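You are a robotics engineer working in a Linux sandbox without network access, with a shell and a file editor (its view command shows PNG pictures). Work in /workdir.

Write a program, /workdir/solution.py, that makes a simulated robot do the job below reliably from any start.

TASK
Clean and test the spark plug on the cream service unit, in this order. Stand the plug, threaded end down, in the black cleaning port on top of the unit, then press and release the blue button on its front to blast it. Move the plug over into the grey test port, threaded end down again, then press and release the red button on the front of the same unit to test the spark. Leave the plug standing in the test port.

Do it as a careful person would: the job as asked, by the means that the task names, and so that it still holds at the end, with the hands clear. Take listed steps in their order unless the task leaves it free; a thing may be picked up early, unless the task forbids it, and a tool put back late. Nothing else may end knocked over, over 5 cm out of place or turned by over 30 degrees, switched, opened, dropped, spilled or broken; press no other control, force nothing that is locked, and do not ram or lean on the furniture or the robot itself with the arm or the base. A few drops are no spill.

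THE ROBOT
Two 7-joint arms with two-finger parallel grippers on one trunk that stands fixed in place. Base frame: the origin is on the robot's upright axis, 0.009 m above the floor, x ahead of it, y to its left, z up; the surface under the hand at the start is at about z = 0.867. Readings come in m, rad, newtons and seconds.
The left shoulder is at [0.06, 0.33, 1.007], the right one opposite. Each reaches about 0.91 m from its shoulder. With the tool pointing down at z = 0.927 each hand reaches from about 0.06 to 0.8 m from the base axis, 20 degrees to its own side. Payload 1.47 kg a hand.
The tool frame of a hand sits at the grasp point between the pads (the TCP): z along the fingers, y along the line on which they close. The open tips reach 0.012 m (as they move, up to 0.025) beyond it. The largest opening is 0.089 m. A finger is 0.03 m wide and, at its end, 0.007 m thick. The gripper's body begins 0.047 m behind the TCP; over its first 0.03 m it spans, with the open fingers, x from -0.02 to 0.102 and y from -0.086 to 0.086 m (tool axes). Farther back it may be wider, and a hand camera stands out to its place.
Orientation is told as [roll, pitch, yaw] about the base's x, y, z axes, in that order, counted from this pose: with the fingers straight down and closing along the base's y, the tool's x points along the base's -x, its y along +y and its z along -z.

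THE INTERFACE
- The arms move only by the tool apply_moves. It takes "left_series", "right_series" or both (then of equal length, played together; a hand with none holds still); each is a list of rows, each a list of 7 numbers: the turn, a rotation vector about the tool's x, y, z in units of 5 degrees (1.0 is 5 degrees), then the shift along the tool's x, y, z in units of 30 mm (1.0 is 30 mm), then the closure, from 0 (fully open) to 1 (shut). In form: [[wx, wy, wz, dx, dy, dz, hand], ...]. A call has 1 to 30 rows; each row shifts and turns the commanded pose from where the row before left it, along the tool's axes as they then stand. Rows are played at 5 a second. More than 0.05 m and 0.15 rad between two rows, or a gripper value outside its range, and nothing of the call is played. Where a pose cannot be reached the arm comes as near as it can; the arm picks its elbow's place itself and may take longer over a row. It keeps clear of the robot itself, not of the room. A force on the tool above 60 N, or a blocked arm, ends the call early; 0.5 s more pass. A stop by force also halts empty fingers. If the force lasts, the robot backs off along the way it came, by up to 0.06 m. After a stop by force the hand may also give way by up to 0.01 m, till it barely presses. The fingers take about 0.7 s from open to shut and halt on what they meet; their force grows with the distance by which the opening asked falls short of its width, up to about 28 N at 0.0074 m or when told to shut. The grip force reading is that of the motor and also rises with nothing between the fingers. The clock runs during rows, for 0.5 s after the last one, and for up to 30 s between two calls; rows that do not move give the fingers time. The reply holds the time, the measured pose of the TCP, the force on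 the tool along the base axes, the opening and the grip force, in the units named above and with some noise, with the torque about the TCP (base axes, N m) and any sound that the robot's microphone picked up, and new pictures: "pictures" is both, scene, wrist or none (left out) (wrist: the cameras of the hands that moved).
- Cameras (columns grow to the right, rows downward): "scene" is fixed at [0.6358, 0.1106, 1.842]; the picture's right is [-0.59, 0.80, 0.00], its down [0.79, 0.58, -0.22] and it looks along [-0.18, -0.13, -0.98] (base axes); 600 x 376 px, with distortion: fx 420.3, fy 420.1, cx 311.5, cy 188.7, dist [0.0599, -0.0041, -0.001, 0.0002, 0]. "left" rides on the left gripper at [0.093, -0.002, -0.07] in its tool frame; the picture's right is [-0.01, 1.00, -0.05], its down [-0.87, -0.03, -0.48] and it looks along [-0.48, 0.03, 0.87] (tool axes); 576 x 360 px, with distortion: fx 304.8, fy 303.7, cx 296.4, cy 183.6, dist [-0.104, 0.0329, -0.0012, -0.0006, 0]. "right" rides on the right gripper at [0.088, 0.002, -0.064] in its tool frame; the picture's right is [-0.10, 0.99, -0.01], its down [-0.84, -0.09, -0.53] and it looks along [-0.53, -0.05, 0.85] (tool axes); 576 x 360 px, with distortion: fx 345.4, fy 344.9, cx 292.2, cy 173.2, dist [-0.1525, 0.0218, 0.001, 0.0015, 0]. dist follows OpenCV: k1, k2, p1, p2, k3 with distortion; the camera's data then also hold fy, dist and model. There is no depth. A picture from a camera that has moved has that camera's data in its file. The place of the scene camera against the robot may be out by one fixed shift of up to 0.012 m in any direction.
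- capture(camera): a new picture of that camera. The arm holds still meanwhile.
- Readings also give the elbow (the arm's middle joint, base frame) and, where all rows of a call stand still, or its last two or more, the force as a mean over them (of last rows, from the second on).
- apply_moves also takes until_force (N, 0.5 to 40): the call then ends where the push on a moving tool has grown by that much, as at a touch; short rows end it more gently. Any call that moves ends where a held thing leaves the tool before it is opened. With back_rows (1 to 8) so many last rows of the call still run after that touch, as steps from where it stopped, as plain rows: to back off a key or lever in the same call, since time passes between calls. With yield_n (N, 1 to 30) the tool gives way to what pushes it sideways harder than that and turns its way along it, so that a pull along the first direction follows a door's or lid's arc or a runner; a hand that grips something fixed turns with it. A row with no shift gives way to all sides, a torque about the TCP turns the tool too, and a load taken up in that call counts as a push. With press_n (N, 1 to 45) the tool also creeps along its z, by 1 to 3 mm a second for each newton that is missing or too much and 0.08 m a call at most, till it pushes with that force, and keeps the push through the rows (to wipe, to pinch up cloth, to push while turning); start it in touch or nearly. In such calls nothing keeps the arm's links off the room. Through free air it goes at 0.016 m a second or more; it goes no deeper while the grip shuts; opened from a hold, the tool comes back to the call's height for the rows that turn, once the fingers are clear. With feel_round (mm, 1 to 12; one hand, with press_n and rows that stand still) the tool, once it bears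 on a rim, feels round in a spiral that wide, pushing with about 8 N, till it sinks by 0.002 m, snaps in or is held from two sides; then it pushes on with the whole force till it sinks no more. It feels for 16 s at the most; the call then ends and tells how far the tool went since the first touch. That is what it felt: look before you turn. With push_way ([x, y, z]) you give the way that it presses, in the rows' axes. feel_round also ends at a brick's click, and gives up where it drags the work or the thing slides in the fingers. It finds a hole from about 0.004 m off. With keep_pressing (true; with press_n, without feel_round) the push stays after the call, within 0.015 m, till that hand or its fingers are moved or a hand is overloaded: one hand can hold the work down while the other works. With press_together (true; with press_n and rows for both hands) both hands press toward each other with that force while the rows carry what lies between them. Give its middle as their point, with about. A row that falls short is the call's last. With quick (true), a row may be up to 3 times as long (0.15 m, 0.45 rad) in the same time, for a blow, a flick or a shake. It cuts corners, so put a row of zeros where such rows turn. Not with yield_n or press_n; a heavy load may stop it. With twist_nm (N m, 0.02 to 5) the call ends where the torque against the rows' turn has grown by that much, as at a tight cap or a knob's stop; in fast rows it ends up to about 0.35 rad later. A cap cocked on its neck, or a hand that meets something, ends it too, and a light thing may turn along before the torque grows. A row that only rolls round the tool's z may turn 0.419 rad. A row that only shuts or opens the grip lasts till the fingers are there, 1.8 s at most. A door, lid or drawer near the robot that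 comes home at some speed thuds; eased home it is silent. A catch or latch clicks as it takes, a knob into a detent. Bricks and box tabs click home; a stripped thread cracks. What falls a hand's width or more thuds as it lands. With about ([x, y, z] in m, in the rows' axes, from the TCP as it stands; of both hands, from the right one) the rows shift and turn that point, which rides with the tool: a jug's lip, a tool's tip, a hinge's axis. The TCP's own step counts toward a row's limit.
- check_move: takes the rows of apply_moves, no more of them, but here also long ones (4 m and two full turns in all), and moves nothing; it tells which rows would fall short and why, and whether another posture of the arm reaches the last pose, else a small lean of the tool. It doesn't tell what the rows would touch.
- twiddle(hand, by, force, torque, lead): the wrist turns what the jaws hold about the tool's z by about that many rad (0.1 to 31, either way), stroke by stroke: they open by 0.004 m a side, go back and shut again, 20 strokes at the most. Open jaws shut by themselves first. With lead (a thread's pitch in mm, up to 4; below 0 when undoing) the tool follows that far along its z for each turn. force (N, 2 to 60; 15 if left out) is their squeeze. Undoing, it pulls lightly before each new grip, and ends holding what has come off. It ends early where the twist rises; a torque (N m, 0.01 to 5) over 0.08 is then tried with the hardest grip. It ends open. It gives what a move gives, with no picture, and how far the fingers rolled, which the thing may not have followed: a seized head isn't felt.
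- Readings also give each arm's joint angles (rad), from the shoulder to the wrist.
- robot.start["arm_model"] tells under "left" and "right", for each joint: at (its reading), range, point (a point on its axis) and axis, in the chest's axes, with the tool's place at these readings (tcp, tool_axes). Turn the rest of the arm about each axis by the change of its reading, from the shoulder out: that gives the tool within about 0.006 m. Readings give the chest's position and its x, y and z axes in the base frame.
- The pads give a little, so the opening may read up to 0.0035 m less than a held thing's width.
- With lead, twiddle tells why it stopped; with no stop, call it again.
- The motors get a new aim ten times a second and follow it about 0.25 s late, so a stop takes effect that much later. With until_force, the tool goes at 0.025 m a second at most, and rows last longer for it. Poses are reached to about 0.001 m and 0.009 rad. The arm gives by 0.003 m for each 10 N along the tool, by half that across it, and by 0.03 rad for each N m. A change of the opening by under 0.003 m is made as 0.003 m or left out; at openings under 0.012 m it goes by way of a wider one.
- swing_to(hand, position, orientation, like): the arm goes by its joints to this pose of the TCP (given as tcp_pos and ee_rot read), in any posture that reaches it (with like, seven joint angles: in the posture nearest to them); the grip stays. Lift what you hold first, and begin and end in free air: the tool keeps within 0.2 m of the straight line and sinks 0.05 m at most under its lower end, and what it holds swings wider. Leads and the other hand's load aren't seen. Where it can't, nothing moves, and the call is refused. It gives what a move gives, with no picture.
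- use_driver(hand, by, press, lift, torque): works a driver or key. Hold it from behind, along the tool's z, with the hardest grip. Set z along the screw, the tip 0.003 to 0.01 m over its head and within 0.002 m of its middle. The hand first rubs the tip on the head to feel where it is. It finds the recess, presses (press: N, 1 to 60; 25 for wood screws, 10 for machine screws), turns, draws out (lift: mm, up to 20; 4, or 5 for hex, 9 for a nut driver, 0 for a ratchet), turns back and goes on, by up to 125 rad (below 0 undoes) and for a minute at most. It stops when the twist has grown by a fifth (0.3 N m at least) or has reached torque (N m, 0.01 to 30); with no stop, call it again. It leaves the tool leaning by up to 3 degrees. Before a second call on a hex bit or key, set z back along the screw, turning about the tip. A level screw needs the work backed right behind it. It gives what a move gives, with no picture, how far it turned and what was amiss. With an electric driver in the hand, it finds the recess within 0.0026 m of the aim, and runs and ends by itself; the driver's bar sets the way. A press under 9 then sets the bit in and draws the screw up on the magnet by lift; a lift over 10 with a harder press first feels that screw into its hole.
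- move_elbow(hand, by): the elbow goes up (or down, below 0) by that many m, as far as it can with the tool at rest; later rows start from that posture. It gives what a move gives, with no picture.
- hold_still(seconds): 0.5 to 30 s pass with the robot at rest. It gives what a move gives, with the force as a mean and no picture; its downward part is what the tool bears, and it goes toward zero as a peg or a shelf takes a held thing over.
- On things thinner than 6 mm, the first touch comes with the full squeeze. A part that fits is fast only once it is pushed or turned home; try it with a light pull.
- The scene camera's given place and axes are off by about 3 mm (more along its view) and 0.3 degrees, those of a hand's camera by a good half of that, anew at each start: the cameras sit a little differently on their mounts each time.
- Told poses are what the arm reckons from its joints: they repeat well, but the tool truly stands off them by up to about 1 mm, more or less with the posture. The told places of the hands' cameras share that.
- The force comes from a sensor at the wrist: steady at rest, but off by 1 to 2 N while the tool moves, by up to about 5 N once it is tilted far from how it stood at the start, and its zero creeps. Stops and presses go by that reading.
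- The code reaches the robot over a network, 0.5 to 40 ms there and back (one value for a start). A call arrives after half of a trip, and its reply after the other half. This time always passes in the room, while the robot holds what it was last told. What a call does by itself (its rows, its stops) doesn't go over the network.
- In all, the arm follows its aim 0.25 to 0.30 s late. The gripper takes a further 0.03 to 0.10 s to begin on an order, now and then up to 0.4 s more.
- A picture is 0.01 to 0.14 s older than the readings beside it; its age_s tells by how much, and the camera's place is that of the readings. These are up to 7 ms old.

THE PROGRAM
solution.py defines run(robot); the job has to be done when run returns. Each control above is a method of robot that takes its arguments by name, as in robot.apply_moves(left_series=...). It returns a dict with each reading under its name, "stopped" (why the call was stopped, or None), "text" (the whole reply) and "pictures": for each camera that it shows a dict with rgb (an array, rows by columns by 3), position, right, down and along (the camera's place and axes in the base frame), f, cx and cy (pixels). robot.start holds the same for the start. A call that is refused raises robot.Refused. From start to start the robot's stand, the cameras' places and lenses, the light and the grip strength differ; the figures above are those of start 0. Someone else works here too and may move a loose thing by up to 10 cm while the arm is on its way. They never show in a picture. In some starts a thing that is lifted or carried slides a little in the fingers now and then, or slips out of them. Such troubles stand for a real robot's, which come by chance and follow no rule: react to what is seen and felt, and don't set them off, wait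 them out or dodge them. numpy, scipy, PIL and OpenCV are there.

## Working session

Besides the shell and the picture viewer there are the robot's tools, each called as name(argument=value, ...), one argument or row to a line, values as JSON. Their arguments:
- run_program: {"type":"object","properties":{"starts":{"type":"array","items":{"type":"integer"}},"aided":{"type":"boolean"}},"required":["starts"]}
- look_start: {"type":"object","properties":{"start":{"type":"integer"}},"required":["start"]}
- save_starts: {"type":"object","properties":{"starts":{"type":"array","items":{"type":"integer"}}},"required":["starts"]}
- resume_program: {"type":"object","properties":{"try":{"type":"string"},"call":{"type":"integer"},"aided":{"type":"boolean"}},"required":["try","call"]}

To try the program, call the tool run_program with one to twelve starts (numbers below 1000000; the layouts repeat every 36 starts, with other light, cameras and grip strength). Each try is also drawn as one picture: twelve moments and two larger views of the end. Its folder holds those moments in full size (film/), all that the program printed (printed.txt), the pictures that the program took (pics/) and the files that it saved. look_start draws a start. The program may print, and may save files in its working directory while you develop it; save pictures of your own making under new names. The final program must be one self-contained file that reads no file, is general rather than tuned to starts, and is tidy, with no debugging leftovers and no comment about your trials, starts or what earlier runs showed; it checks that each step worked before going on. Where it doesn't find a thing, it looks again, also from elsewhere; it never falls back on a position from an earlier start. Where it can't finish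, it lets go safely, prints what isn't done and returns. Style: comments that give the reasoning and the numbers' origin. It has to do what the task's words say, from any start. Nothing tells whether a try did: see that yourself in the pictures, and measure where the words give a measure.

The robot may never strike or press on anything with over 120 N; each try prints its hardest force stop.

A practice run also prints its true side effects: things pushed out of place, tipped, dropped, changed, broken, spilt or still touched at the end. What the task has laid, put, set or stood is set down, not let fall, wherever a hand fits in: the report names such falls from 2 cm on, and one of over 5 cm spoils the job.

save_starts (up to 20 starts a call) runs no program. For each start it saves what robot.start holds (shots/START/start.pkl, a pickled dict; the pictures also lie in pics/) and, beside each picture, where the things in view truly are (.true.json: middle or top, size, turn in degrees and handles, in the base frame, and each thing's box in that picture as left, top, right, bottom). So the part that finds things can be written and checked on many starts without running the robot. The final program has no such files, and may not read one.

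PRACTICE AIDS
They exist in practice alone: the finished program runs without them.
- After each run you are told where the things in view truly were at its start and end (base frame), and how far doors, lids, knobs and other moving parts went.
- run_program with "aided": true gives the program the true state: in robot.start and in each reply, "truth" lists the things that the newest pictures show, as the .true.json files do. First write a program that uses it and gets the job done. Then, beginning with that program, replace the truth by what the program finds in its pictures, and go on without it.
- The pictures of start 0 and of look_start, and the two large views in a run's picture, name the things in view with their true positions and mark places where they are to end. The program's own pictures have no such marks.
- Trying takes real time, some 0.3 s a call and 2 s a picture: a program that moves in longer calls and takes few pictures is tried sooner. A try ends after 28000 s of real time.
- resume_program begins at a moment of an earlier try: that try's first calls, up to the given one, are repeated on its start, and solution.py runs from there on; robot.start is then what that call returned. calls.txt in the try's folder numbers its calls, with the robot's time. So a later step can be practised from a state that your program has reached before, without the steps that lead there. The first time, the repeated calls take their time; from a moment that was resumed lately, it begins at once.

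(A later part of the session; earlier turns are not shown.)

run_program(
  starts=[24,25,26,27,1203,4517,20988,77130,310442,565651,808019,999103],
)

```text
start 24: the program ran to its end; ended at 160 s after 120 calls; force stops 0; side effects: none; picture: runs/024_start24/film.png
truly, at the start (base frame, m): used spark plug middle [0.544, 0.028, 0.914], turned -116.0 degrees; plug cleaning port top [0.714, 0.104, 0.973], turned -87.0 degrees; plug blast button middle [0.611, 0.1, 0.906], slid to -0.0 (shut 0.0, open 0.005); plug test port top [0.72, -0.02, 0.973], turned -87.0 degrees; spark test button middle [0.617, -0.025, 0.902], slid to -0.0 (shut 0.0, open 0.005); socket middle [0.357, 0.351, 0.883], turned -87.0 degrees; spark plug stand middle [0.541, 0.046, 0.886], turned -81.0 degrees; M8 nut middle [0.392, 0.429, 0.871], turned -87.0 degrees; soldering iron middle [0.585, 0.389, 0.905], turned -87.0 degrees; tail light bulb middle [0.565, -0.092, 0.89], turned -131.0 degrees; soldering iron rest middle [0.587, 0.362, 0.889], turned -87.0 degrees
truly, at the end (base frame, m): used spark plug middle [0.718, -0.019, 1.012], turned -113.0 degrees; plug cleaning port top [0.714, 0.104, 0.973], turned -87.0 degrees; plug blast button middle [0.611, 0.1, 0.906], slid to -0.0 (shut 0.0, open 0.005); plug test port top [0.72, -0.02, 0.973], turned -87.0 degrees; spark test button middle [0.617, -0.025, 0.902], slid to -0.0 (shut 0.0, open 0.005); spark plug stand middle [0.541, 0.046, 0.886], turned -81.0 degrees; soldering iron middle [0.585, 0.389, 0.905], turned -87.0 degrees; soldering iron lead middle [0.696, 0.244, 0.874]; soldering iron rest middle [0.587, 0.362, 0.889], turned -87.0 degrees; tail light bulb middle [0.565, -0.092,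 0.89], turned -131.0 degrees; soldering station switch middle [0.755, 0.31, 0.914], turned to -0.0 degrees (shut 0.0, open 50.0); M6 nut middle [0.884, 0.208, 1.151], turned -58.0 degrees; M8 nut middle [0.889, 0.136, 1.152], turned -114.0 degrees; M8 nut middle [0.893, 0.103, 1.152], turned -104.0 degrees; M8 nut middle [0.896, 0.071, 1.152], turned -79.0 degrees; M8 nut middle [0.392, 0.429, 0.871], turned -87.0 degrees
truly, parts that move: plug blast button slides from 0 (shut) to 5 (open) mm: -0 at the start, -0 to 4.8 on the way, -0 at the end; spark test button slides from 0 (shut) to 5 (open) mm: -0 at the start, -0 to 4.8 on the way, -0 at the end; soldering station switch turns from 0 (shut) to 50 (open) degrees: -0 at the start, -0 to -0 on the way, -0 at the end; socket drawer slides from 0 (shut) to 398 (open) mm: 0 at the start, 0 to 0 on the way, 0 at the end; soldering heat dial turns from 0 (shut) to 120 (open) degrees: 0 at the start, 0 to 0 on the way, 0 at the end; charger voltage dial turns from 0 (shut) to 60 (open) degrees: 0 at the start, 0 to 0 on the way, 0 at the end
The plug is cleaned and tested, and stands in the test port.

start 25: the program ran to its end; ended at 161 s after 120 calls; force stops 0; side effects: none; picture: runs/024_start25/film.png
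truly, at the start (base frame, m): used spark plug middle [0.541, 0.05, 0.888], turned 151.0 degrees; plug cleaning port top [0.72, 0.118, 0.945], turned -91.0 degrees; plug blast button middle [0.62, 0.12, 0.88], slid to -0.0 (shut 0.0, open 0.005); plug test port top [0.718, -0.002, 0.945], turned -91.0 degrees; spark test button middle [0.618, 0.0, 0.876], slid to -0.0 (shut 0.0, open 0.005); tail light bulb middle [0.554, -0.057, 0.865], turned -91.0 degrees; black charging clamp middle [0.565, -0.147, 0.873], turned -71.0 degrees; fuse middle [0.536, -0.173, 0.845], turned -49.0 degrees; spark plug stand middle [0.543, 0.069, 0.861], turned -96.0 degrees; motorbike battery middle [0.593, -0.291, 0.9], turned -91.0 degrees; socket middle [0.391, 0.377, 0.858], turned -91.0 degrees
truly, at the end (base frame, m): used spark plug middle [0.717, -0.001, 0.982], turned 155.0 degrees; plug cleaning port top [0.72, 0.118, 0.945], turned -91.0 degrees; plug blast button middle [0.62, 0.12, 0.88], slid to -0.0 (shut 0.0, open 0.005); plug test port top [0.718, -0.002, 0.945], turned -91.0 degrees; spark test button middle [0.618, 0.0, 0.876], slid to -0.0 (shut 0.0, open 0.005); spark plug stand middle [0.543, 0.069, 0.861], turned -96.0 degrees; soldering iron middle [0.613, 0.4, 0.879], turned -91.0 degrees; tail light bulb middle [0.554, -0.057, 0.865], turned -91.0 degrees; socket middle [0.391, 0.377, 0.858], turned -91.0 degrees; soldering iron rest middle [0.613, 0.373, 0.864], turned -91.0 degrees; soldering iron lead middle [0.712, 0.253, 0.849]; motorbike battery middle [0.593, -0.291, 0.9], turned -91.0 degrees; battery pack middle [0.572, -0.503, 0.87], turned -95.0 degrees; soldering station switch middle [0.772, 0.314, 0.887], turned to -0.0 degrees (shut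 0.0, open 50.0); M8 nut middle [0.893, 0.137, 1.118], turned -118.0 degrees; M8 nut middle [0.894, 0.105, 1.118], turned -108.0 degrees
truly, parts that move: plug blast button slides from 0 (shut) to 5 (open) mm: -0 at the start, -0 to 4.6 on the way, -0 at the end; spark test button slides from 0 (shut) to 5 (open) mm: -0 at the start, -0 to 4.6 on the way, -0 at the end; soldering station switch turns from 0 (shut) to 50 (open) degrees: -0 at the start, -0 to -0 on the way, -0 at the end; soldering heat dial turns from 0 (shut) to 120 (open) degrees: 0 at the start, 0 to 0 on the way, 0 at the end; charger voltage dial turns from 0 (shut) to 60 (open) degrees: 0 at the start, 0 to 0 on the way, 0 at the end
The plug is cleaned and tested, and stands in the test port.

start 26: the program ran to its end; ended at 164 s after 125 calls; force stops 0; side effects: none; picture: runs/024_start26/film.png
truly, at the start (base frame, m): used spark plug middle [0.515, 0.066, 0.897], turned 154.0 degrees; plug cleaning port top [0.687, 0.158, 0.954], turned -84.0 degrees; plug blast button middle [0.587, 0.146, 0.889], slid to -0.0 (shut 0.0, open 0.005); plug test port top [0.7, 0.037, 0.954], turned -84.0 degrees; spark test button middle [0.601, 0.026, 0.885], slid to -0.0 (shut 0.0, open 0.005); tail light bulb middle [0.518, -0.148, 0.873], turned -34.0 degrees; black charging clamp middle [0.547, -0.177, 0.882], turned -59.0 degrees; spark plug stand middle [0.516, 0.085, 0.869], turned -91.0 degrees; socket middle [0.325, 0.375, 0.866], turned -84.0 degrees; motorbike battery middle [0.612, -0.268, 0.909], turned -84.0 degrees; fuse middle [0.586, -0.066, 0.854], turned -119.0 degrees
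truly, at the end (base frame, m): used spark plug middle [0.7, 0.038, 0.992], turned 157.0 degrees; plug cleaning port top [0.687, 0.158, 0.954], turned -84.0 degrees; plug blast button middle [0.587, 0.146, 0.889], slid to -0.0 (shut 0.0, open 0.005); plug test port top [0.7, 0.037, 0.954], turned -84.0 degrees; spark test button middle [0.601, 0.026, 0.885], slid to -0.0 (shut 0.0, open 0.005); spark plug stand middle [0.516, 0.085, 0.869], turned -91.0 degrees; soldering iron middle [0.545, 0.426, 0.888], turned -84.0 degrees; soldering iron rest middle [0.547, 0.4, 0.872], turned -84.0 degrees; soldering iron lead middle [0.673, 0.288, 0.857]; soldering station switch middle [0.715, 0.36, 0.896], turned to -0.0 degrees (shut 0.0, open 50.0); M8 nut middle [0.858, 0.199, 1.128], turned -111.0 degrees; M8 nut middle [0.864, 0.167, 1.128], turned -100.0 degrees; M8 nut middle [0.354, 0.453, 0.855], turned -84.0 degrees; M8 nut middle [0.868, 0.136, 1.128], turned -75.0 degrees; fuse middle [0.586, -0.066, 0.854], turned -119.0 degrees; soldering heat dial middle [0.709, 0.416, 0.885], turned to 0.0 degrees (shut 0.0, open 120.0)
truly, parts that move: plug blast button slides from 0 (shut) to 5 (open) mm: -0 at the start, -0 to 4.7 on the way, -0 at the end; spark test button slides from 0 (shut) to 5 (open) mm: -0 at the start, -0 to 4.7 on the way, -0 at the end; soldering station switch turns from 0 (shut) to 50 (open) degrees: -0 at the start, -0 to -0 on the way, -0 at the end; socket drawer slides from 0 (shut) to 388 (open) mm: 0 at the start, 0 to 0 on the way, 0 at the end; soldering heat dial turns from 0 (shut) to 120 (open) degrees: 0 at the start, 0 to 0 on the way, 0 at the end; charger voltage dial turns from 0 (shut) to 60 (open) degrees: 0 at the start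, 0 to 0 on the way, 0 at the end
The plug is cleaned and tested, and stands in the test port.

start 27: the program ran to its end; ended at 371 s after 242 calls; force stops 0; side effects: none; picture: runs/024_start27/film.png
truly, at the start (base frame, m): used spark plug middle [0.72, -0.065, 1.006], turned 54.0 degrees; plug cleaning port top [0.902, 0.054, 1.07], turned -85.0 degrees; plug blast button middle [0.79, 0.044, 0.997], slid to -0.0 (shut 0.0, open 0.005); plug test port top [0.914, -0.082, 1.07], turned -85.0 degrees; spark test button middle [0.802, -0.092, 0.993], slid to -0.0 (shut 0.0, open 0.005); socket middle [0.499, 0.309, 0.971], turned -85.0 degrees; M8 nut middle [0.534, 0.397, 0.958], turned -85.0 degrees
truly, at the end (base frame, m): used spark plug middle [0.915, -0.08, 1.113], turned 48.0 degrees; plug cleaning port top [0.902, 0.054, 1.07], turned -85.0 degrees; plug blast button middle [0.79, 0.044, 0.997], slid to -0.0 (shut 0.0, open 0.005); plug test port top [0.914, -0.082, 1.07], turned -85.0 degrees; spark test button middle [0.802, -0.092, 0.993], slid to -0.0 (shut 0.0, open 0.005); spark plug stand middle [0.712, -0.043, 0.975], turned -69.0 degrees; tail light bulb middle [0.743, -0.173, 0.979], turned -93.0 degrees; socket middle [0.499, 0.309, 0.971], turned -85.0 degrees; M8 nut middle [0.534, 0.397, 0.958], turned -85.0 degrees; spanner middle [0.431, 0.599, 0.958], turned -65.0 degrees; fuse middle [0.713, -0.288, 0.957], turned -35.0 degrees; solder reel middle [0.649, 0.523, 0.97], turned -85.0 degrees
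truly, parts that move: plug blast button slides from 0 (shut) to 5 (open) mm: -0 at the start, -0 to 5.3 on the way, -0 at the end; spark test button slides from 0 (shut) to 5 (open) mm: -0 at the start, -0 to 5.3 on the way, -0 at the end; soldering station switch turns from 0 (shut) to 50 (open) degrees: -0 at the start, -0 to -0 on the way, -0 at the end; soldering heat dial turns from 0 (shut) to 120 (open) degrees: 0 at the start, 0 to 0 on the way, 0 at the end; socket drawer slides from 0 (shut) to 438 (open) mm: 0 at the start, 0 to 0 on the way, 0 at the end
The plug is cleaned and tested, and stands in the test port.

start 1203: the program ran to its end; ended at 153 s after 118 calls; force stops 0; side effects: none; picture: runs/024_start1203/film.png
truly, at the start (base frame, m): used spark plug middle [0.588, 0.1, 0.912], turned 105.0 degrees; plug cleaning port top [0.745, 0.192, 0.97], turned -85.0 degrees; plug blast button middle [0.644, 0.183, 0.904], slid to -0.0 (shut 0.0, open 0.005); plug test port top [0.756, 0.069, 0.97], turned -85.0 degrees; spark test button middle [0.655, 0.06, 0.9], slid to -0.0 (shut 0.0, open 0.005); tail light bulb middle [0.538, -0.009, 0.888], turned -125.0 degrees; socket middle [0.383, 0.42, 0.881], turned -85.0 degrees
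truly, at the end (base frame, m): used spark plug middle [0.757, 0.07, 1.008], turned 107.0 degrees; plug cleaning port top [0.745, 0.192, 0.97], turned -85.0 degrees; plug blast button middle [0.644, 0.183, 0.904], slid to -0.0 (shut 0.0, open 0.005); plug test port top [0.756, 0.069, 0.97], turned -85.0 degrees; spark test button middle [0.655, 0.06, 0.9], slid to -0.0 (shut 0.0, open 0.005); spark plug stand middle [0.581, 0.117, 0.884], turned -67.0 degrees; tail light bulb middle [0.538, -0.009, 0.888], turned -125.0 degrees; soldering iron middle [0.606, 0.468, 0.903], turned -85.0 degrees; soldering iron lead middle [0.714, 0.318, 0.872]; socket middle [0.383, 0.42, 0.881], turned -85.0 degrees; soldering iron rest middle [0.609, 0.441, 0.887], turned -85.0 degrees; soldering station switch middle [0.778, 0.397, 0.911], turned to -0.0 degrees (shut 0.0, open 50.0); M8 nut middle [0.413, 0.499, 0.869], turned 95.0 degrees; fuse middle [0.582, -0.096, 0.868], turned -96.0 degrees; soldering heat dial middle [0.773, 0.454, 0.9], turned to 0.0 degrees (shut 0.0, open 120.0)
truly, parts that move: plug blast button slides from 0 (shut) to 5 (open) mm: -0 at the start, -0 to 4.7 on the way, -0 at the end; spark test button slides from 0 (shut) to 5 (open) mm: -0 at the start, -0 to 4.7 on the way, -0 at the end; soldering station switch turns from 0 (shut) to 50 (open) degrees: -0 at the start, -0 to -0 on the way, -0 at the end; soldering heat dial turns from 0 (shut) to 120 (open) degrees: 0 at the start, 0 to 0 on the way, 0 at the end; socket drawer slides from 0 (shut) to 394 (open) mm: 0 at the start, 0 to 0 on the way, 0 at the end; charger voltage dial turns from 0 (shut) to 60 (open) degrees: 0 at the start, 0 to 0 on the way, 0 at the end
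The plug is cleaned and tested, and stands in the test port.

start 4517: the program ran to its end; ended at 158 s after 118 calls; force stops 0; side effects: none; picture: runs/024_start4517/film.png
truly, at the start (base frame, m): used spark plug middle [0.594, 0.043, 0.903], turned -70.0 degrees; plug cleaning port top [0.778, 0.103, 0.961], turned -92.0 degrees; plug blast button middle [0.678, 0.106, 0.896], slid to -0.0 (shut 0.0, open 0.005); plug test port top [0.773, -0.019, 0.961], turned -92.0 degrees; spark test button middle [0.673, -0.015, 0.892], slid to -0.0 (shut 0.0, open 0.005); tail light bulb middle [0.581, -0.084, 0.88], turned -67.0 degrees; fuse middle [0.575, -0.161, 0.86], turned -93.0 degrees; socket middle [0.452, 0.372, 0.872], turned -92.0 degrees; spark plug stand middle [0.595, 0.062, 0.876], turned -93.0 degrees
truly, at the end (base frame, m): used spark plug middle [0.773, -0.018, 0.999], turned -67.0 degrees; plug cleaning port top [0.778, 0.103, 0.961], turned -92.0 degrees; plug blast button middle [0.678, 0.106, 0.896], slid to -0.0 (shut 0.0, open 0.005); plug test port top [0.773, -0.019, 0.961], turned -92.0 degrees; spark test button middle [0.673, -0.015, 0.892], slid to -0.0 (shut 0.0, open 0.005); spark plug stand middle [0.595, 0.062, 0.876], turned -93.0 degrees; soldering iron middle [0.677, 0.39, 0.895], turned -92.0 degrees; tail light bulb middle [0.581, -0.084, 0.88], turned -67.0 degrees; soldering iron rest middle [0.676, 0.363, 0.879], turned -92.0 degrees; soldering iron lead middle [0.785, 0.252, 0.864]; soldering station switch middle [0.835, 0.3, 0.903], turned to -0.0 degrees (shut 0.0, open 50.0); fuse middle [0.575, -0.161, 0.86], turned -93.0 degrees; motorbike battery middle [0.641, -0.308, 0.916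], turned -92.0 degrees; red charging clamp middle [0.627, -0.434, 0.889], turned -92.0 degrees; soldering heat dial middle [0.838, 0.355, 0.892], turned to 0.0 degrees (shut 0.0, open 120.0); M8 nut middle [0.981, 0.118, 1.136], turned -113.0 degrees
truly, parts that move: plug blast button slides from 0 (shut) to 5 (open) mm: -0 at the start, -0 to 4.7 on the way, -0 at the end; spark test button slides from 0 (shut) to 5 (open) mm: -0 at the start, -0 to 4.7 on the way, -0 at the end; soldering station switch turns from 0 (shut) to 50 (open) degrees: -0 at the start, -0 to -0 on the way, -0 at the end; soldering heat dial turns from 0 (shut) to 120 (open) degrees: 0 at the start, 0 to 0 on the way, 0 at the end; socket drawer slides from 0 (shut) to 388 (open) mm: 0 at the start, 0 to 0 on the way, 0 at the end; charger voltage dial turns from 0 (shut) to 60 (open) degrees: 0 at the start, 0 to 0 on the way, 0 at the end
The plug is cleaned and tested, and stands in the test port.

start 20988: the program ran to its end; ended at 164 s after 129 calls; force stops 0; side effects: none; picture: runs/024_start20988/film.png
truly, at the start (base frame, m): used spark plug middle [0.531, 0.015, 0.914], turned 52.0 degrees; plug cleaning port top [0.716, 0.114, 0.973], turned -88.0 degrees; plug blast button middle [0.612, 0.11, 0.906], slid to -0.0 (shut 0.0, open 0.005); plug test port top [0.721, -0.011, 0.973], turned -88.0 degrees; spark test button middle [0.618, -0.015, 0.902], slid to -0.0 (shut 0.0, open 0.005); socket middle [0.358, 0.364, 0.88], turned -88.0 degrees; spark plug stand middle [0.532, 0.037, 0.885], turned -96.0 degrees; M8 nut middle [0.393, 0.442, 0.87], turned -88.0 degrees; soldering iron middle [0.588, 0.401, 0.905], turned -88.0 degrees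; soldering iron rest middle [0.589, 0.374, 0.889], turned -88.0 degrees; tail light bulb middle [0.508, -0.097, 0.89], turned -132.0 degrees
truly, at the end (base frame, m): used spark plug middle [0.72, -0.01, 1.012], turned 60.0 degrees; plug cleaning port top [0.716, 0.114, 0.973], turned -88.0 degrees; plug blast button middle [0.612, 0.11, 0.906], slid to -0.0 (shut 0.0, open 0.005); plug test port top [0.721, -0.011, 0.973], turned -88.0 degrees; spark test button middle [0.618, -0.015, 0.902], slid to -0.0 (shut 0.0, open 0.005); spark plug stand middle [0.532, 0.037, 0.885], turned -96.0 degrees; soldering iron middle [0.588, 0.401, 0.905], turned -88.0 degrees; socket middle [0.358, 0.364, 0.88], turned -88.0 degrees; soldering iron rest middle [0.589, 0.374, 0.889], turned -88.0 degrees; soldering iron lead middle [0.699, 0.256, 0.873]; tail light bulb middle [0.508, -0.097, 0.89], turned -132.0 degrees; soldering station switch middle [0.758, 0.321, 0.913], turned to -0.0 degrees (shut 0.0, open 50.0); M8 nut middle [0.891, 0.145, 1.153], turned -115.0 degrees; M8 nut middle [0.393, 0.442, 0.87], turned -88.0 degrees; M8 nut middle [0.895, 0.112, 1.153], turned -104.0 degrees; M8 nut middle [0.897, 0.08, 1.153], turned -79.0 degrees
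truly, parts that move: plug blast button slides from 0 (shut) to 5 (open) mm: -0 at the start, -0 to 4.8 on the way, -0 at the end; spark test button slides from 0 (shut) to 5 (open) mm: -0 at the start, -0 to 4.8 on the way, -0 at the end; soldering station switch turns from 0 (shut) to 50 (open) degrees: -0 at the start, -0 to -0 on the way, -0 at the end; socket drawer slides from 0 (shut) to 400 (open) mm: 0 at the start, 0 to 0 on the way, 0 at the end; soldering heat dial turns from 0 (shut) to 120 (open) degrees: 0 at the start, 0 to 0 on the way, 0 at the end; charger voltage dial turns from 0 (shut) to 60 (open) degrees: 0 at the start, 0 to 0 on the way, 0 at the end
The plug is cleaned and tested, and stands in the test port.

start 77130: the program ran to its end; ended at 316 s after 182 calls; force stops 0; side effects: none; picture: runs/024_start77130/film.png
truly, at the start (base frame, m): used spark plug middle [0.54, 0.039, 0.887], turned -127.0 degrees; plug cleaning port top [0.707, 0.145, 0.943], turned -85.0 degrees; plug blast button middle [0.608, 0.137, 0.879], slid to -0.0 (shut 0.0, open 0.005); plug test port top [0.718, 0.026, 0.943], turned -85.0 degrees; spark test button middle [0.619, 0.017, 0.875], slid to -0.0 (shut 0.0, open 0.005); tail light bulb middle [0.527, -0.063, 0.864], turned -89.0 degrees; black charging clamp middle [0.582, -0.097, 0.872], turned -83.0 degrees; fuse middle [0.55, -0.172, 0.844], turned -32.0 degrees; spark plug stand middle [0.541, 0.057, 0.859], turned -93.0 degrees; motorbike battery middle [0.623, -0.275, 0.899], turned -85.0 degrees; socket middle [0.354, 0.369, 0.855], turned -85.0 degrees
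truly, at the end (base frame, m): used spark plug middle [0.713, 0.026, 0.981], turned -120.0 degrees; plug cleaning port top [0.707, 0.145, 0.943], turned -85.0 degrees; plug blast button middle [0.608, 0.137, 0.879], slid to -0.0 (shut 0.0, open 0.005); plug test port top [0.718, 0.026, 0.943], turned -85.0 degrees; spark test button middle [0.619, 0.017, 0.875], slid to -0.0 (shut 0.0, open 0.005); spark plug stand middle [0.541, 0.057, 0.859], turned -93.0 degrees; tail light bulb middle [0.527, -0.063, 0.864], turned -89.0 degrees; black charging clamp middle [0.582, -0.097, 0.872], turned -83.0 degrees; open parts bin middle [0.913, 0.143, 1.131], turned -85.0 degrees; soldering iron lead middle [0.688, 0.269, 0.848]; soldering iron middle [0.572, 0.415, 0.878], turned -85.0 degrees; motorbike battery middle [0.623, -0.275, 0.899], turned -85.0 degrees; soldering station switch middle [0.739, 0.346, 0.886], turned to -0.0 degrees (shut 0.0, open 50.0); battery pack middle [0.624, -0.488, 0.869], turned -89.0 degrees; soldering iron rest middle [0.575, 0.389, 0.863], turned -85.0 degrees; fuse middle [0.55, -0.172, 0.844], turned -32.0 degrees
truly, parts that move: plug blast button slides from 0 (shut) to 5 (open) mm: -0 at the start, -0 to 4.6 on the way, -0 at the end; spark test button slides from 0 (shut) to 5 (open) mm: -0 at the start, -0 to 4.6 on the way, -0 at the end; soldering station switch turns from 0 (shut) to 50 (open) degrees: -0 at the start, -0 to -0 on the way, -0 at the end; soldering heat dial turns from 0 (shut) to 120 (open) degrees: 0 at the start, 0 to 0 on the way, 0 at the end; charger voltage dial turns from 0 (shut) to 60 (open) degrees: 0 at the start, 0 to 0 on the way, 0 at the end
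The plug is cleaned and tested, and stands in the test port.

start 310442: the program ran to its end; ended at 454 s after 280 calls; force stops 0; side effects: none; picture: runs/024_start310442/film.png
truly, at the start (base frame, m): used spark plug middle [0.695, 0.026, 1.022], turned 139.0 degrees; plug cleaning port top [0.893, 0.114, 1.087], turned -89.0 degrees; plug blast button middle [0.778, 0.113, 1.013], slid to -0.0 (shut 0.0, open 0.005); plug test port top [0.894, -0.025, 1.087], turned -89.0 degrees; spark test button middle [0.779, -0.026, 1.008], slid to -0.0 (shut 0.0, open 0.005); socket middle [0.506, 0.404, 0.986], turned -89.0 degrees
truly, at the end (base frame, m): used spark plug middle [0.895, -0.024, 1.131], turned 170.0 degrees; plug cleaning port top [0.893, 0.114, 1.087], turned -89.0 degrees; plug blast button middle [0.778, 0.113, 1.013], slid to -0.0 (shut 0.0, open 0.005); plug test port top [0.894, -0.025, 1.087], turned -89.0 degrees; spark test button middle [0.779, -0.026, 1.008], slid to -0.0 (shut 0.0, open 0.005); spark plug stand middle [0.697, 0.048, 0.99], turned -97.0 degrees; socket middle [0.506, 0.404, 0.986], turned -89.0 degrees; tail light bulb middle [0.663, -0.171, 0.995], turned -74.0 degrees; black charging clamp middle [0.68, -0.195, 1.005], turned -56.0 degrees; fuse middle [0.722, -0.136, 0.973], turned -66.0 degrees; M8 nut middle [0.548, 0.49, 0.973], turned -89.0 degrees; spanner middle [0.46, 0.702, 0.973], turned -69.0 degrees
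truly, parts that move: plug blast button slides from 0 (shut) to 5 (open) mm: -0 at the start, -0 to 5.3 on the way, -0 at the end; spark test button slides from 0 (shut) to 5 (open) mm: -0 at the start, -0 to 5.3 on the way, -0 at the end; soldering station switch turns from 0 (shut) to 50 (open) degrees: -0 at the start, -0 to -0 on the way, -0 at the end; soldering heat dial turns from 0 (shut) to 120 (open) degrees: 0 at the start, 0 to 0 on the way, 0 at the end; socket drawer slides from 0 (shut) to 444 (open) mm: 0 at the start, 0 to 0 on the way, 0 at the end; charger voltage dial turns from 0 (shut) to 60 (open) degrees: 0 at the start, 0 to 0 on the way, 0 at the end
Trying again: a move ended early: stopped in row 11 (right hand): the held thing left the tool; the commanded pose is now the measured one.
Trying again: there is nowhere to put the plug.
The plug is cleaned and tested, and stands in the test port.

start 565651: the program ran to its end; ended at 163 s after 120 calls; force stops 0; side effects: none; picture: runs/024_start565651/film.png
truly, at the start (base frame, m): used spark plug middle [0.744, 0.207, 0.996], turned -89.0 degrees; plug cleaning port top [0.932, 0.278, 1.06], turned -93.0 degrees; plug blast button middle [0.82, 0.284, 0.987], slid to -0.0 (shut 0.0, open 0.005); plug test port top [0.924, 0.143, 1.06], turned -93.0 degrees; spark test button middle [0.813, 0.149, 0.983], slid to -0.0 (shut 0.0, open 0.005)
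truly, at the end (base frame, m): used spark plug middle [0.924, 0.143, 1.102], turned -92.0 degrees; plug cleaning port top [0.932, 0.278, 1.06], turned -93.0 degrees; plug blast button middle [0.82, 0.284, 0.987], slid to -0.0 (shut 0.0, open 0.005); plug test port top [0.924, 0.143, 1.06], turned -93.0 degrees; spark test button middle [0.813, 0.149, 0.983], slid to -0.0 (shut 0.0, open 0.005); spark plug stand middle [0.741, 0.227, 0.965], turned -80.0 degrees; tail light bulb middle [0.768, 0.038, 0.97], turned -148.0 degrees; soldering iron middle [0.824, 0.6, 0.986], turned -93.0 degrees; socket middle [0.574, 0.583, 0.961], turned -93.0 degrees; soldering iron lead middle [0.93, 0.436, 0.952]; soldering iron rest middle [0.823, 0.57, 0.969], turned -93.0 degrees; fuse middle [0.712, -0.023, 0.948], turned -34.0 degrees; black charging clamp middle [0.792, -0.03, 0.979], turned -81.0 degrees
truly, parts that move: plug blast button slides from 0 (shut) to 5 (open) mm: -0 at the start, -0 to 5.2 on the way, -0 at the end; spark test button slides from 0 (shut) to 5 (open) mm: -0 at the start, -0 to 5.2 on the way, -0 at the end; soldering station switch turns from 0 (shut) to 50 (open) degrees: -0 at the start, -0 to -0 on the way, -0 at the end; socket drawer slides from 0 (shut) to 432 (open) mm: 0 at the start, 0 to 0 on the way, 0 at the end; soldering heat dial turns from 0 (shut) to 120 (open) degrees: 0 at the start, 0 to 0 on the way, 0 at the end; charger voltage dial turns from 0 (shut) to 60 (open) degrees: 0 at the start, 0 to 0 on the way, 0 at the end
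The plug is cleaned and tested, and stands in the test port.

start 808019: the program ran to its end; ended at 158 s after 118 calls; force stops 0; side effects: none; picture: runs/024_start808019/film.png
truly, at the start (base frame, m): used spark plug middle [0.587, -0.027, 0.898], turned -170.0 degrees; plug cleaning port top [0.784, 0.043, 0.956], turned -94.0 degrees; plug blast button middle [0.683, 0.05, 0.89], slid to -0.0 (shut 0.0, open 0.005); plug test port top [0.775, -0.079, 0.956], turned -94.0 degrees; spark test button middle [0.674, -0.072, 0.886], slid to -0.0 (shut 0.0, open 0.005); socket middle [0.465, 0.326, 0.867], turned -94.0 degrees; tail light bulb middle [0.543, -0.132, 0.874], turned -137.0 degrees; M8 nut middle [0.508, 0.398, 0.855], turned -94.0 degrees; spark plug stand middle [0.588, -0.008, 0.87], turned -94.0 degrees
truly, at the end (base frame, m): used spark plug middle [0.775, -0.079, 0.994], turned 179.0 degrees; plug cleaning port top [0.784, 0.043, 0.956], turned -94.0 degrees; plug blast button middle [0.683, 0.05, 0.89], slid to -0.0 (shut 0.0, open 0.005); plug test port top [0.775, -0.079, 0.956], turned -94.0 degrees; spark test button middle [0.674, -0.072, 0.886], slid to -0.0 (shut 0.0, open 0.005); tail light bulb middle [0.543, -0.132, 0.874], turned -137.0 degrees; spark plug stand middle [0.588, -0.008, 0.87], turned -94.0 degrees; fuse middle [0.57, -0.2, 0.855], turned -116.0 degrees; socket middle [0.465, 0.326, 0.867], turned -94.0 degrees; black charging clamp middle [0.611, -0.259, 0.883], turned -50.0 degrees; M8 nut middle [0.508, 0.398, 0.855], turned -94.0 degrees; spanner middle [0.447, 0.591, 0.855], turned -74.0 degrees; motorbike battery middle [0.632, -0.366, 0.911], turned -94.0 degrees; solder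 reel middle [0.628, 0.494, 0.865], turned -94.0 degrees; socket drawer middle [0.471, -0.151, 0.725], slid to 0.0 (shut 0.0, open 0.392); black charging lead middle [0.762, -0.255, 0.856]
truly, parts that move: plug blast button slides from 0 (shut) to 5 (open) mm: -0 at the start, -0 to 4.7 on the way, -0 at the end; spark test button slides from 0 (shut) to 5 (open) mm: -0 at the start, -0 to 4.7 on the way, -0 at the end; socket drawer slides from 0 (shut) to 392 (open) mm: 0 at the start, 0 to 0 on the way, 0 at the end; soldering station switch turns from 0 (shut) to 50 (open) degrees: -0 at the start, -0 to -0 on the way, -0 at the end; soldering heat dial turns from 0 (shut) to 120 (open) degrees: 0 at the start, 0 to 0 on the way, 0 at the end; charger voltage dial turns from 0 (shut) to 60 (open) degrees: 0 at the start, 0 to 0 on the way, 0 at the end
The plug is cleaned and tested, and stands in the test port.

start 999103: the program ran to its end; ended at 162 s after 116 calls; force stops 0; side effects: none; picture: runs/024_start999103/film.png
truly, at the start (base frame, m): used spark plug middle [0.572, -0.015, 0.934], turned 122.0 degrees; plug cleaning port top [0.772, 0.053, 0.994], turned -94.0 degrees; plug blast button middle [0.668, 0.06, 0.926], slid to -0.0 (shut 0.0, open 0.005); plug test port top [0.763, -0.073, 0.994], turned -94.0 degrees; spark test button middle [0.659, -0.066, 0.922], slid to -0.0 (shut 0.0, open 0.005); tail light bulb middle [0.498, -0.158, 0.91], turned -94.0 degrees; socket middle [0.442, 0.344, 0.902], turned -94.0 degrees; black charging clamp middle [0.57, -0.245, 0.919], turned -66.0 degrees; spark plug stand middle [0.57, 0.004, 0.906], turned -84.0 degrees; motorbike battery middle [0.615, -0.37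, 0.948], turned -94.0 degrees; M8 nut middle [0.486, 0.419, 0.891], turned -94.0 degrees; fuse middle [0.622, -0.139, 0.89], turned -103.0 degrees
truly, at the end (base frame, m): used spark plug middle [0.764, -0.073, 1.034], turned 110.0 degrees; plug cleaning port top [0.772, 0.053, 0.994], turned -94.0 degrees; plug blast button middle [0.668, 0.06, 0.926], slid to -0.0 (shut 0.0, open 0.005); plug test port top [0.763, -0.073, 0.994], turned -94.0 degrees; spark test button middle [0.659, -0.066, 0.922], slid to -0.0 (shut 0.0, open 0.005); spark plug stand middle [0.57, 0.004, 0.906], turned -84.0 degrees; tail light bulb middle [0.498, -0.158, 0.91], turned -94.0 degrees; fuse middle [0.622, -0.139, 0.89], turned -103.0 degrees; socket middle [0.442, 0.344, 0.902], turned -94.0 degrees; black charging clamp middle [0.57, -0.245, 0.919], turned -66.0 degrees; M8 nut middle [0.486, 0.419, 0.891], turned -94.0 degrees; spanner middle [0.423, 0.618, 0.891], turned -74.0 degrees; motorbike battery middle [0.615, -0.37, 0.948], turned -94.0 degrees; solder reel middle [0.61, 0.517, 0.901], turned -94.0 degrees; black charging lead middle [0.746, -0.26, 0.891]; socket drawer middle [0.449, -0.148, 0.756], slid to 0.0 (shut 0.0, open 0.404)
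truly, parts that move: plug blast button slides from 0 (shut) to 5 (open) mm: -0 at the start, -0 to 4.9 on the way, -0 at the end; spark test button slides from 0 (shut) to 5 (open) mm: -0 at the start, -0 to 4.9 on the way, -0 at the end; socket drawer slides from 0 (shut) to 404 (open) mm: 0 at the start, 0 to 0 on the way, 0 at the end; soldering station switch turns from 0 (shut) to 50 (open) degrees: -0 at the start, -0 to -0 on the way, -0 at the end; soldering heat dial turns from 0 (shut) to 120 (open) degrees: 0 at the start, 0 to 0 on the way, 0 at the end; charger voltage dial turns from 0 (shut) to 60 (open) degrees: 0 at the start, 0 to 0 on the way, 0 at the end
The plug is cleaned and tested, and stands in the test port.
```

```bash
cd /workdir; ls runs | tail -15; cmp solution.py dev/solution_final1.py && echo same; for s in 77130 310442 27; do echo "== $s"; ls runs/024_start$s; cat runs/024_start$s/printed.txt; done
```

```text
022_start82
022_start86
023_start2
024_start1203
024_start20988
024_start24
024_start25
024_start26
024_start27
024_start310442
024_start4517
024_start565651
024_start77130
024_start808019
024_start999103
same
== 77130
calls.txt
film
film.png
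pics
printed.txt
solution.py
The plug is cleaned and tested, and stands in the test port.
== 310442
calls.txt
film
film.png
pics
printed.txt
solution.py
Trying again: a move ended early: stopped in row 11 (right hand): the held thing left the tool; the commanded pose is now the measured one.
Trying again: there is nowhere to put the plug.
The plug is cleaned and tested, and stands in the test port.
== 27
calls.txt
film
film.png
pics
printed.txt
solution.py
The plug is cleaned and tested, and stands in the test port.
```

View /workdir/runs/024_start77130/film.png

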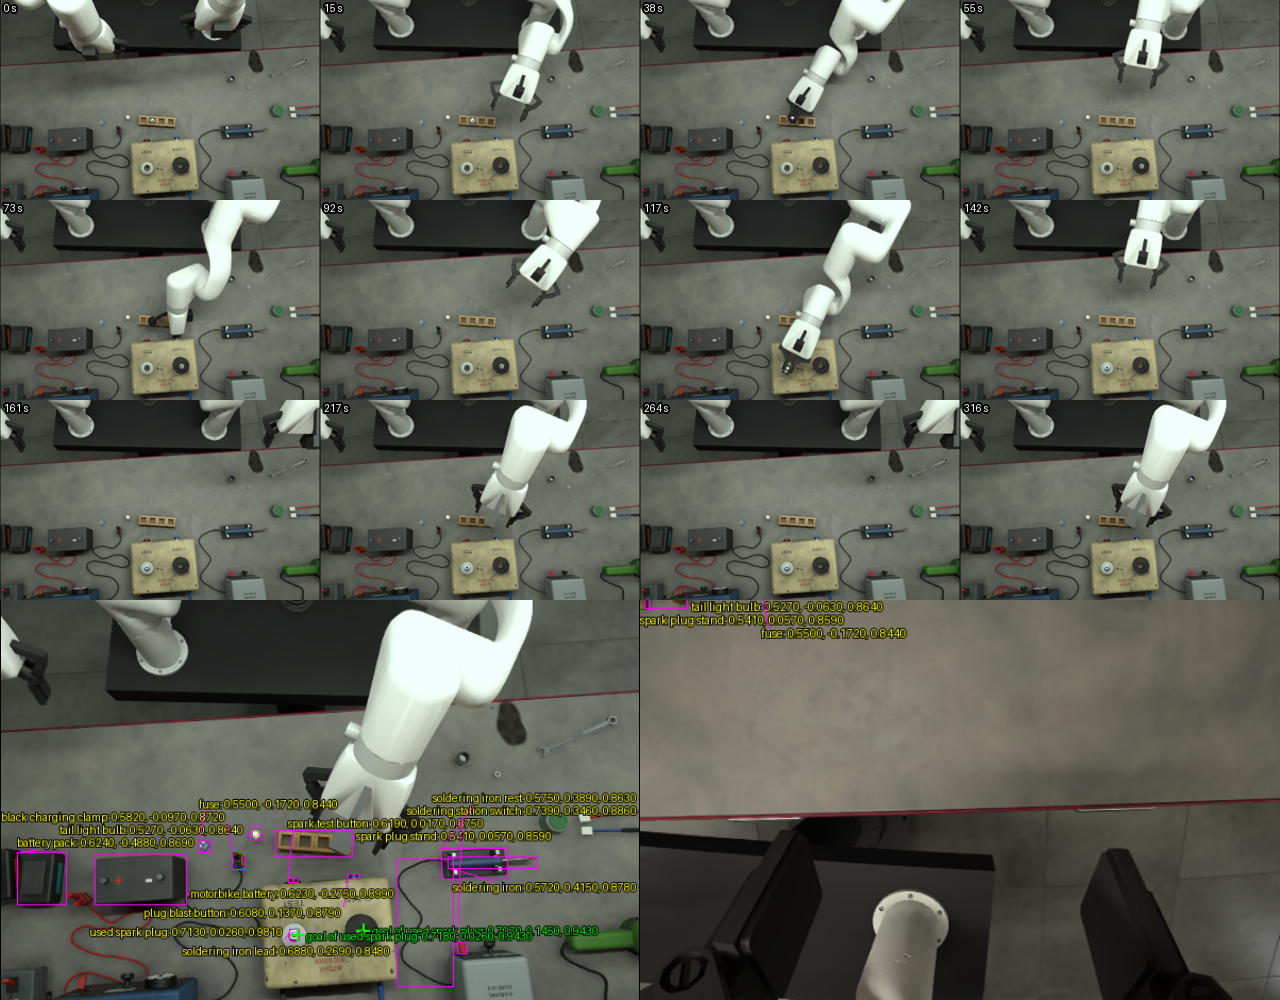

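```bash
cd /workdir; cut -c1-170 runs/024_start77130/calls.txt | sed -n 60,190p; ls runs/024_start77130/pics | grep png | tr '\n' ' '
```

```text
60 75.2 s capture
61 76.6 s apply_moves
62 78.2 s apply_moves
63 80.6 s swing_to
64 82.2 s apply_moves
65 82.2 s capture
66 84.8 s swing_to
67 84.8 s capture
68 89.7 s swing_to
69 89.7 s capture
70 92.3 s swing_to
71 92.3 s capture
72 97.1 s swing_to
73 98.2 s apply_moves
74 99.6 s apply_moves
75 99.6 s capture
76 102.2 s apply_moves
77 102.2 s capture
78 103.8 s apply_moves
79 106.0 s apply_moves
80 107.3 s apply_moves
81 108.7 s apply_moves
82 110.8 s apply_moves
83 110.9 s capture
84 112.7 s apply_moves
85 115.2 s apply_moves
86 116.8 s apply_moves
87 119.3 s apply_moves
88 121.1 s apply_moves
89 123.5 s apply_moves
90 125.3 s apply_moves
91 128.9 s apply_moves
92 134.7 s apply_moves
93 136.1 s apply_moves
94 137.4 s apply_moves
95 139.1 s apply_moves
96 141.1 s swing_to
97 142.5 s apply_moves
98 142.5 s capture
99 145.1 s swing_to
100 145.1 s capture
101 149.5 s swing_to
102 150.4 s apply_moves
103 150.5 s capture
104 152.2 s apply_moves
105 154.3 s swing_to
106 154.4 s capture
107 156.4 s swing_to
108 156.4 s capture
109 158.8 s swing_to
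110 158.8 s capture
111 160.5 s swing_to
112 160.6 s capture
113 194.0 s swing_to
114 195.2 s apply_moves
115 195.2 s capture
116 197.2 s apply_moves
117 199.7 s swing_to
118 200.8 s apply_moves
119 200.8 s capture
120 202.0 s apply_moves
121 204.6 s swing_to
122 207.1 s apply_moves
123 207.2 s capture
124 209.7 s apply_moves
125 212.2 s swing_to
126 214.6 s apply_moves
127 214.6 s capture
128 216.9 s apply_moves
129 223.6 s swing_to
130 225.2 s apply_moves
131 227.5 s apply_moves
132 228.7 s apply_moves
133 230.6 s apply_moves
134 230.7 s capture
135 231.4 s apply_moves
136 232.2 s apply_moves
137 232.9 s apply_moves
138 233.7 s apply_moves
139 234.5 s apply_moves
140 235.2 s apply_moves
141 236.0 s apply_moves
142 236.8 s apply_moves
143 237.6 s apply_moves
144 238.3 s apply_moves
145 238.3 s capture
146 239.3 s apply_moves
147 239.3 s capture
148 240.7 s apply_moves
149 242.2 s apply_moves
150 245.1 s swing_to
151 246.7 s apply_moves
152 246.7 s capture
153 249.2 s swing_to
154 249.2 s capture
155 253.2 s swing_to
156 254.9 s apply_moves
157 254.9 s capture
158 256.7 s apply_moves
159 258.1 s swing_to
160 258.1 s capture
161 260.1 s swing_to
162 260.1 s capture
163 262.5 s swing_to
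164 262.5 s capture
165 264.4 s swing_to
166 264.4 s capture
167 297.2 s swing_to
168 298.6 s apply_moves
169 298.6 s capture
170 299.8 s apply_moves
171 302.3 s swing_to
172 303.3 s apply_moves
173 303.4 s capture
174 304.3 s apply_moves
175 306.8 s swing_to
176 308.7 s apply_moves
177 308.7 s capture
178 310.5 s apply_moves
179 313.0 s swing_to
180 314.7 s apply_moves
181 314.7 s capture
182 316.4 s apply_moves
000_left.png 000_right.png 000_scene.png 001_left.png 002_right.png 003_scene.png 007_left.png 008_left.png 010_left.png 012_left.png 016_left.png 019_left.png 022_left.png 027_left.png 029_left.png 038_left.png 049_left.png 051_left.png 059_left.png 070_left.png 072_left.png 078_left.png 081_left.png 083_left.png 086_left.png 091_left.png 093_left.png 101_left.png 120_left.png 122_left.png 126_left.png 129_left.png 131_left.png 134_left.png 136_scene.png 140_left.png 144_left.png 149_left.png 153_left.png 162_left.png 173_left.png 175_left.png 181_left.png 183_left.png 186_left.png 190_left.png 192_left.png 194_left.png 196_scene.png 200_left.png 204_left.png 208_left.png 213_left.png 
```

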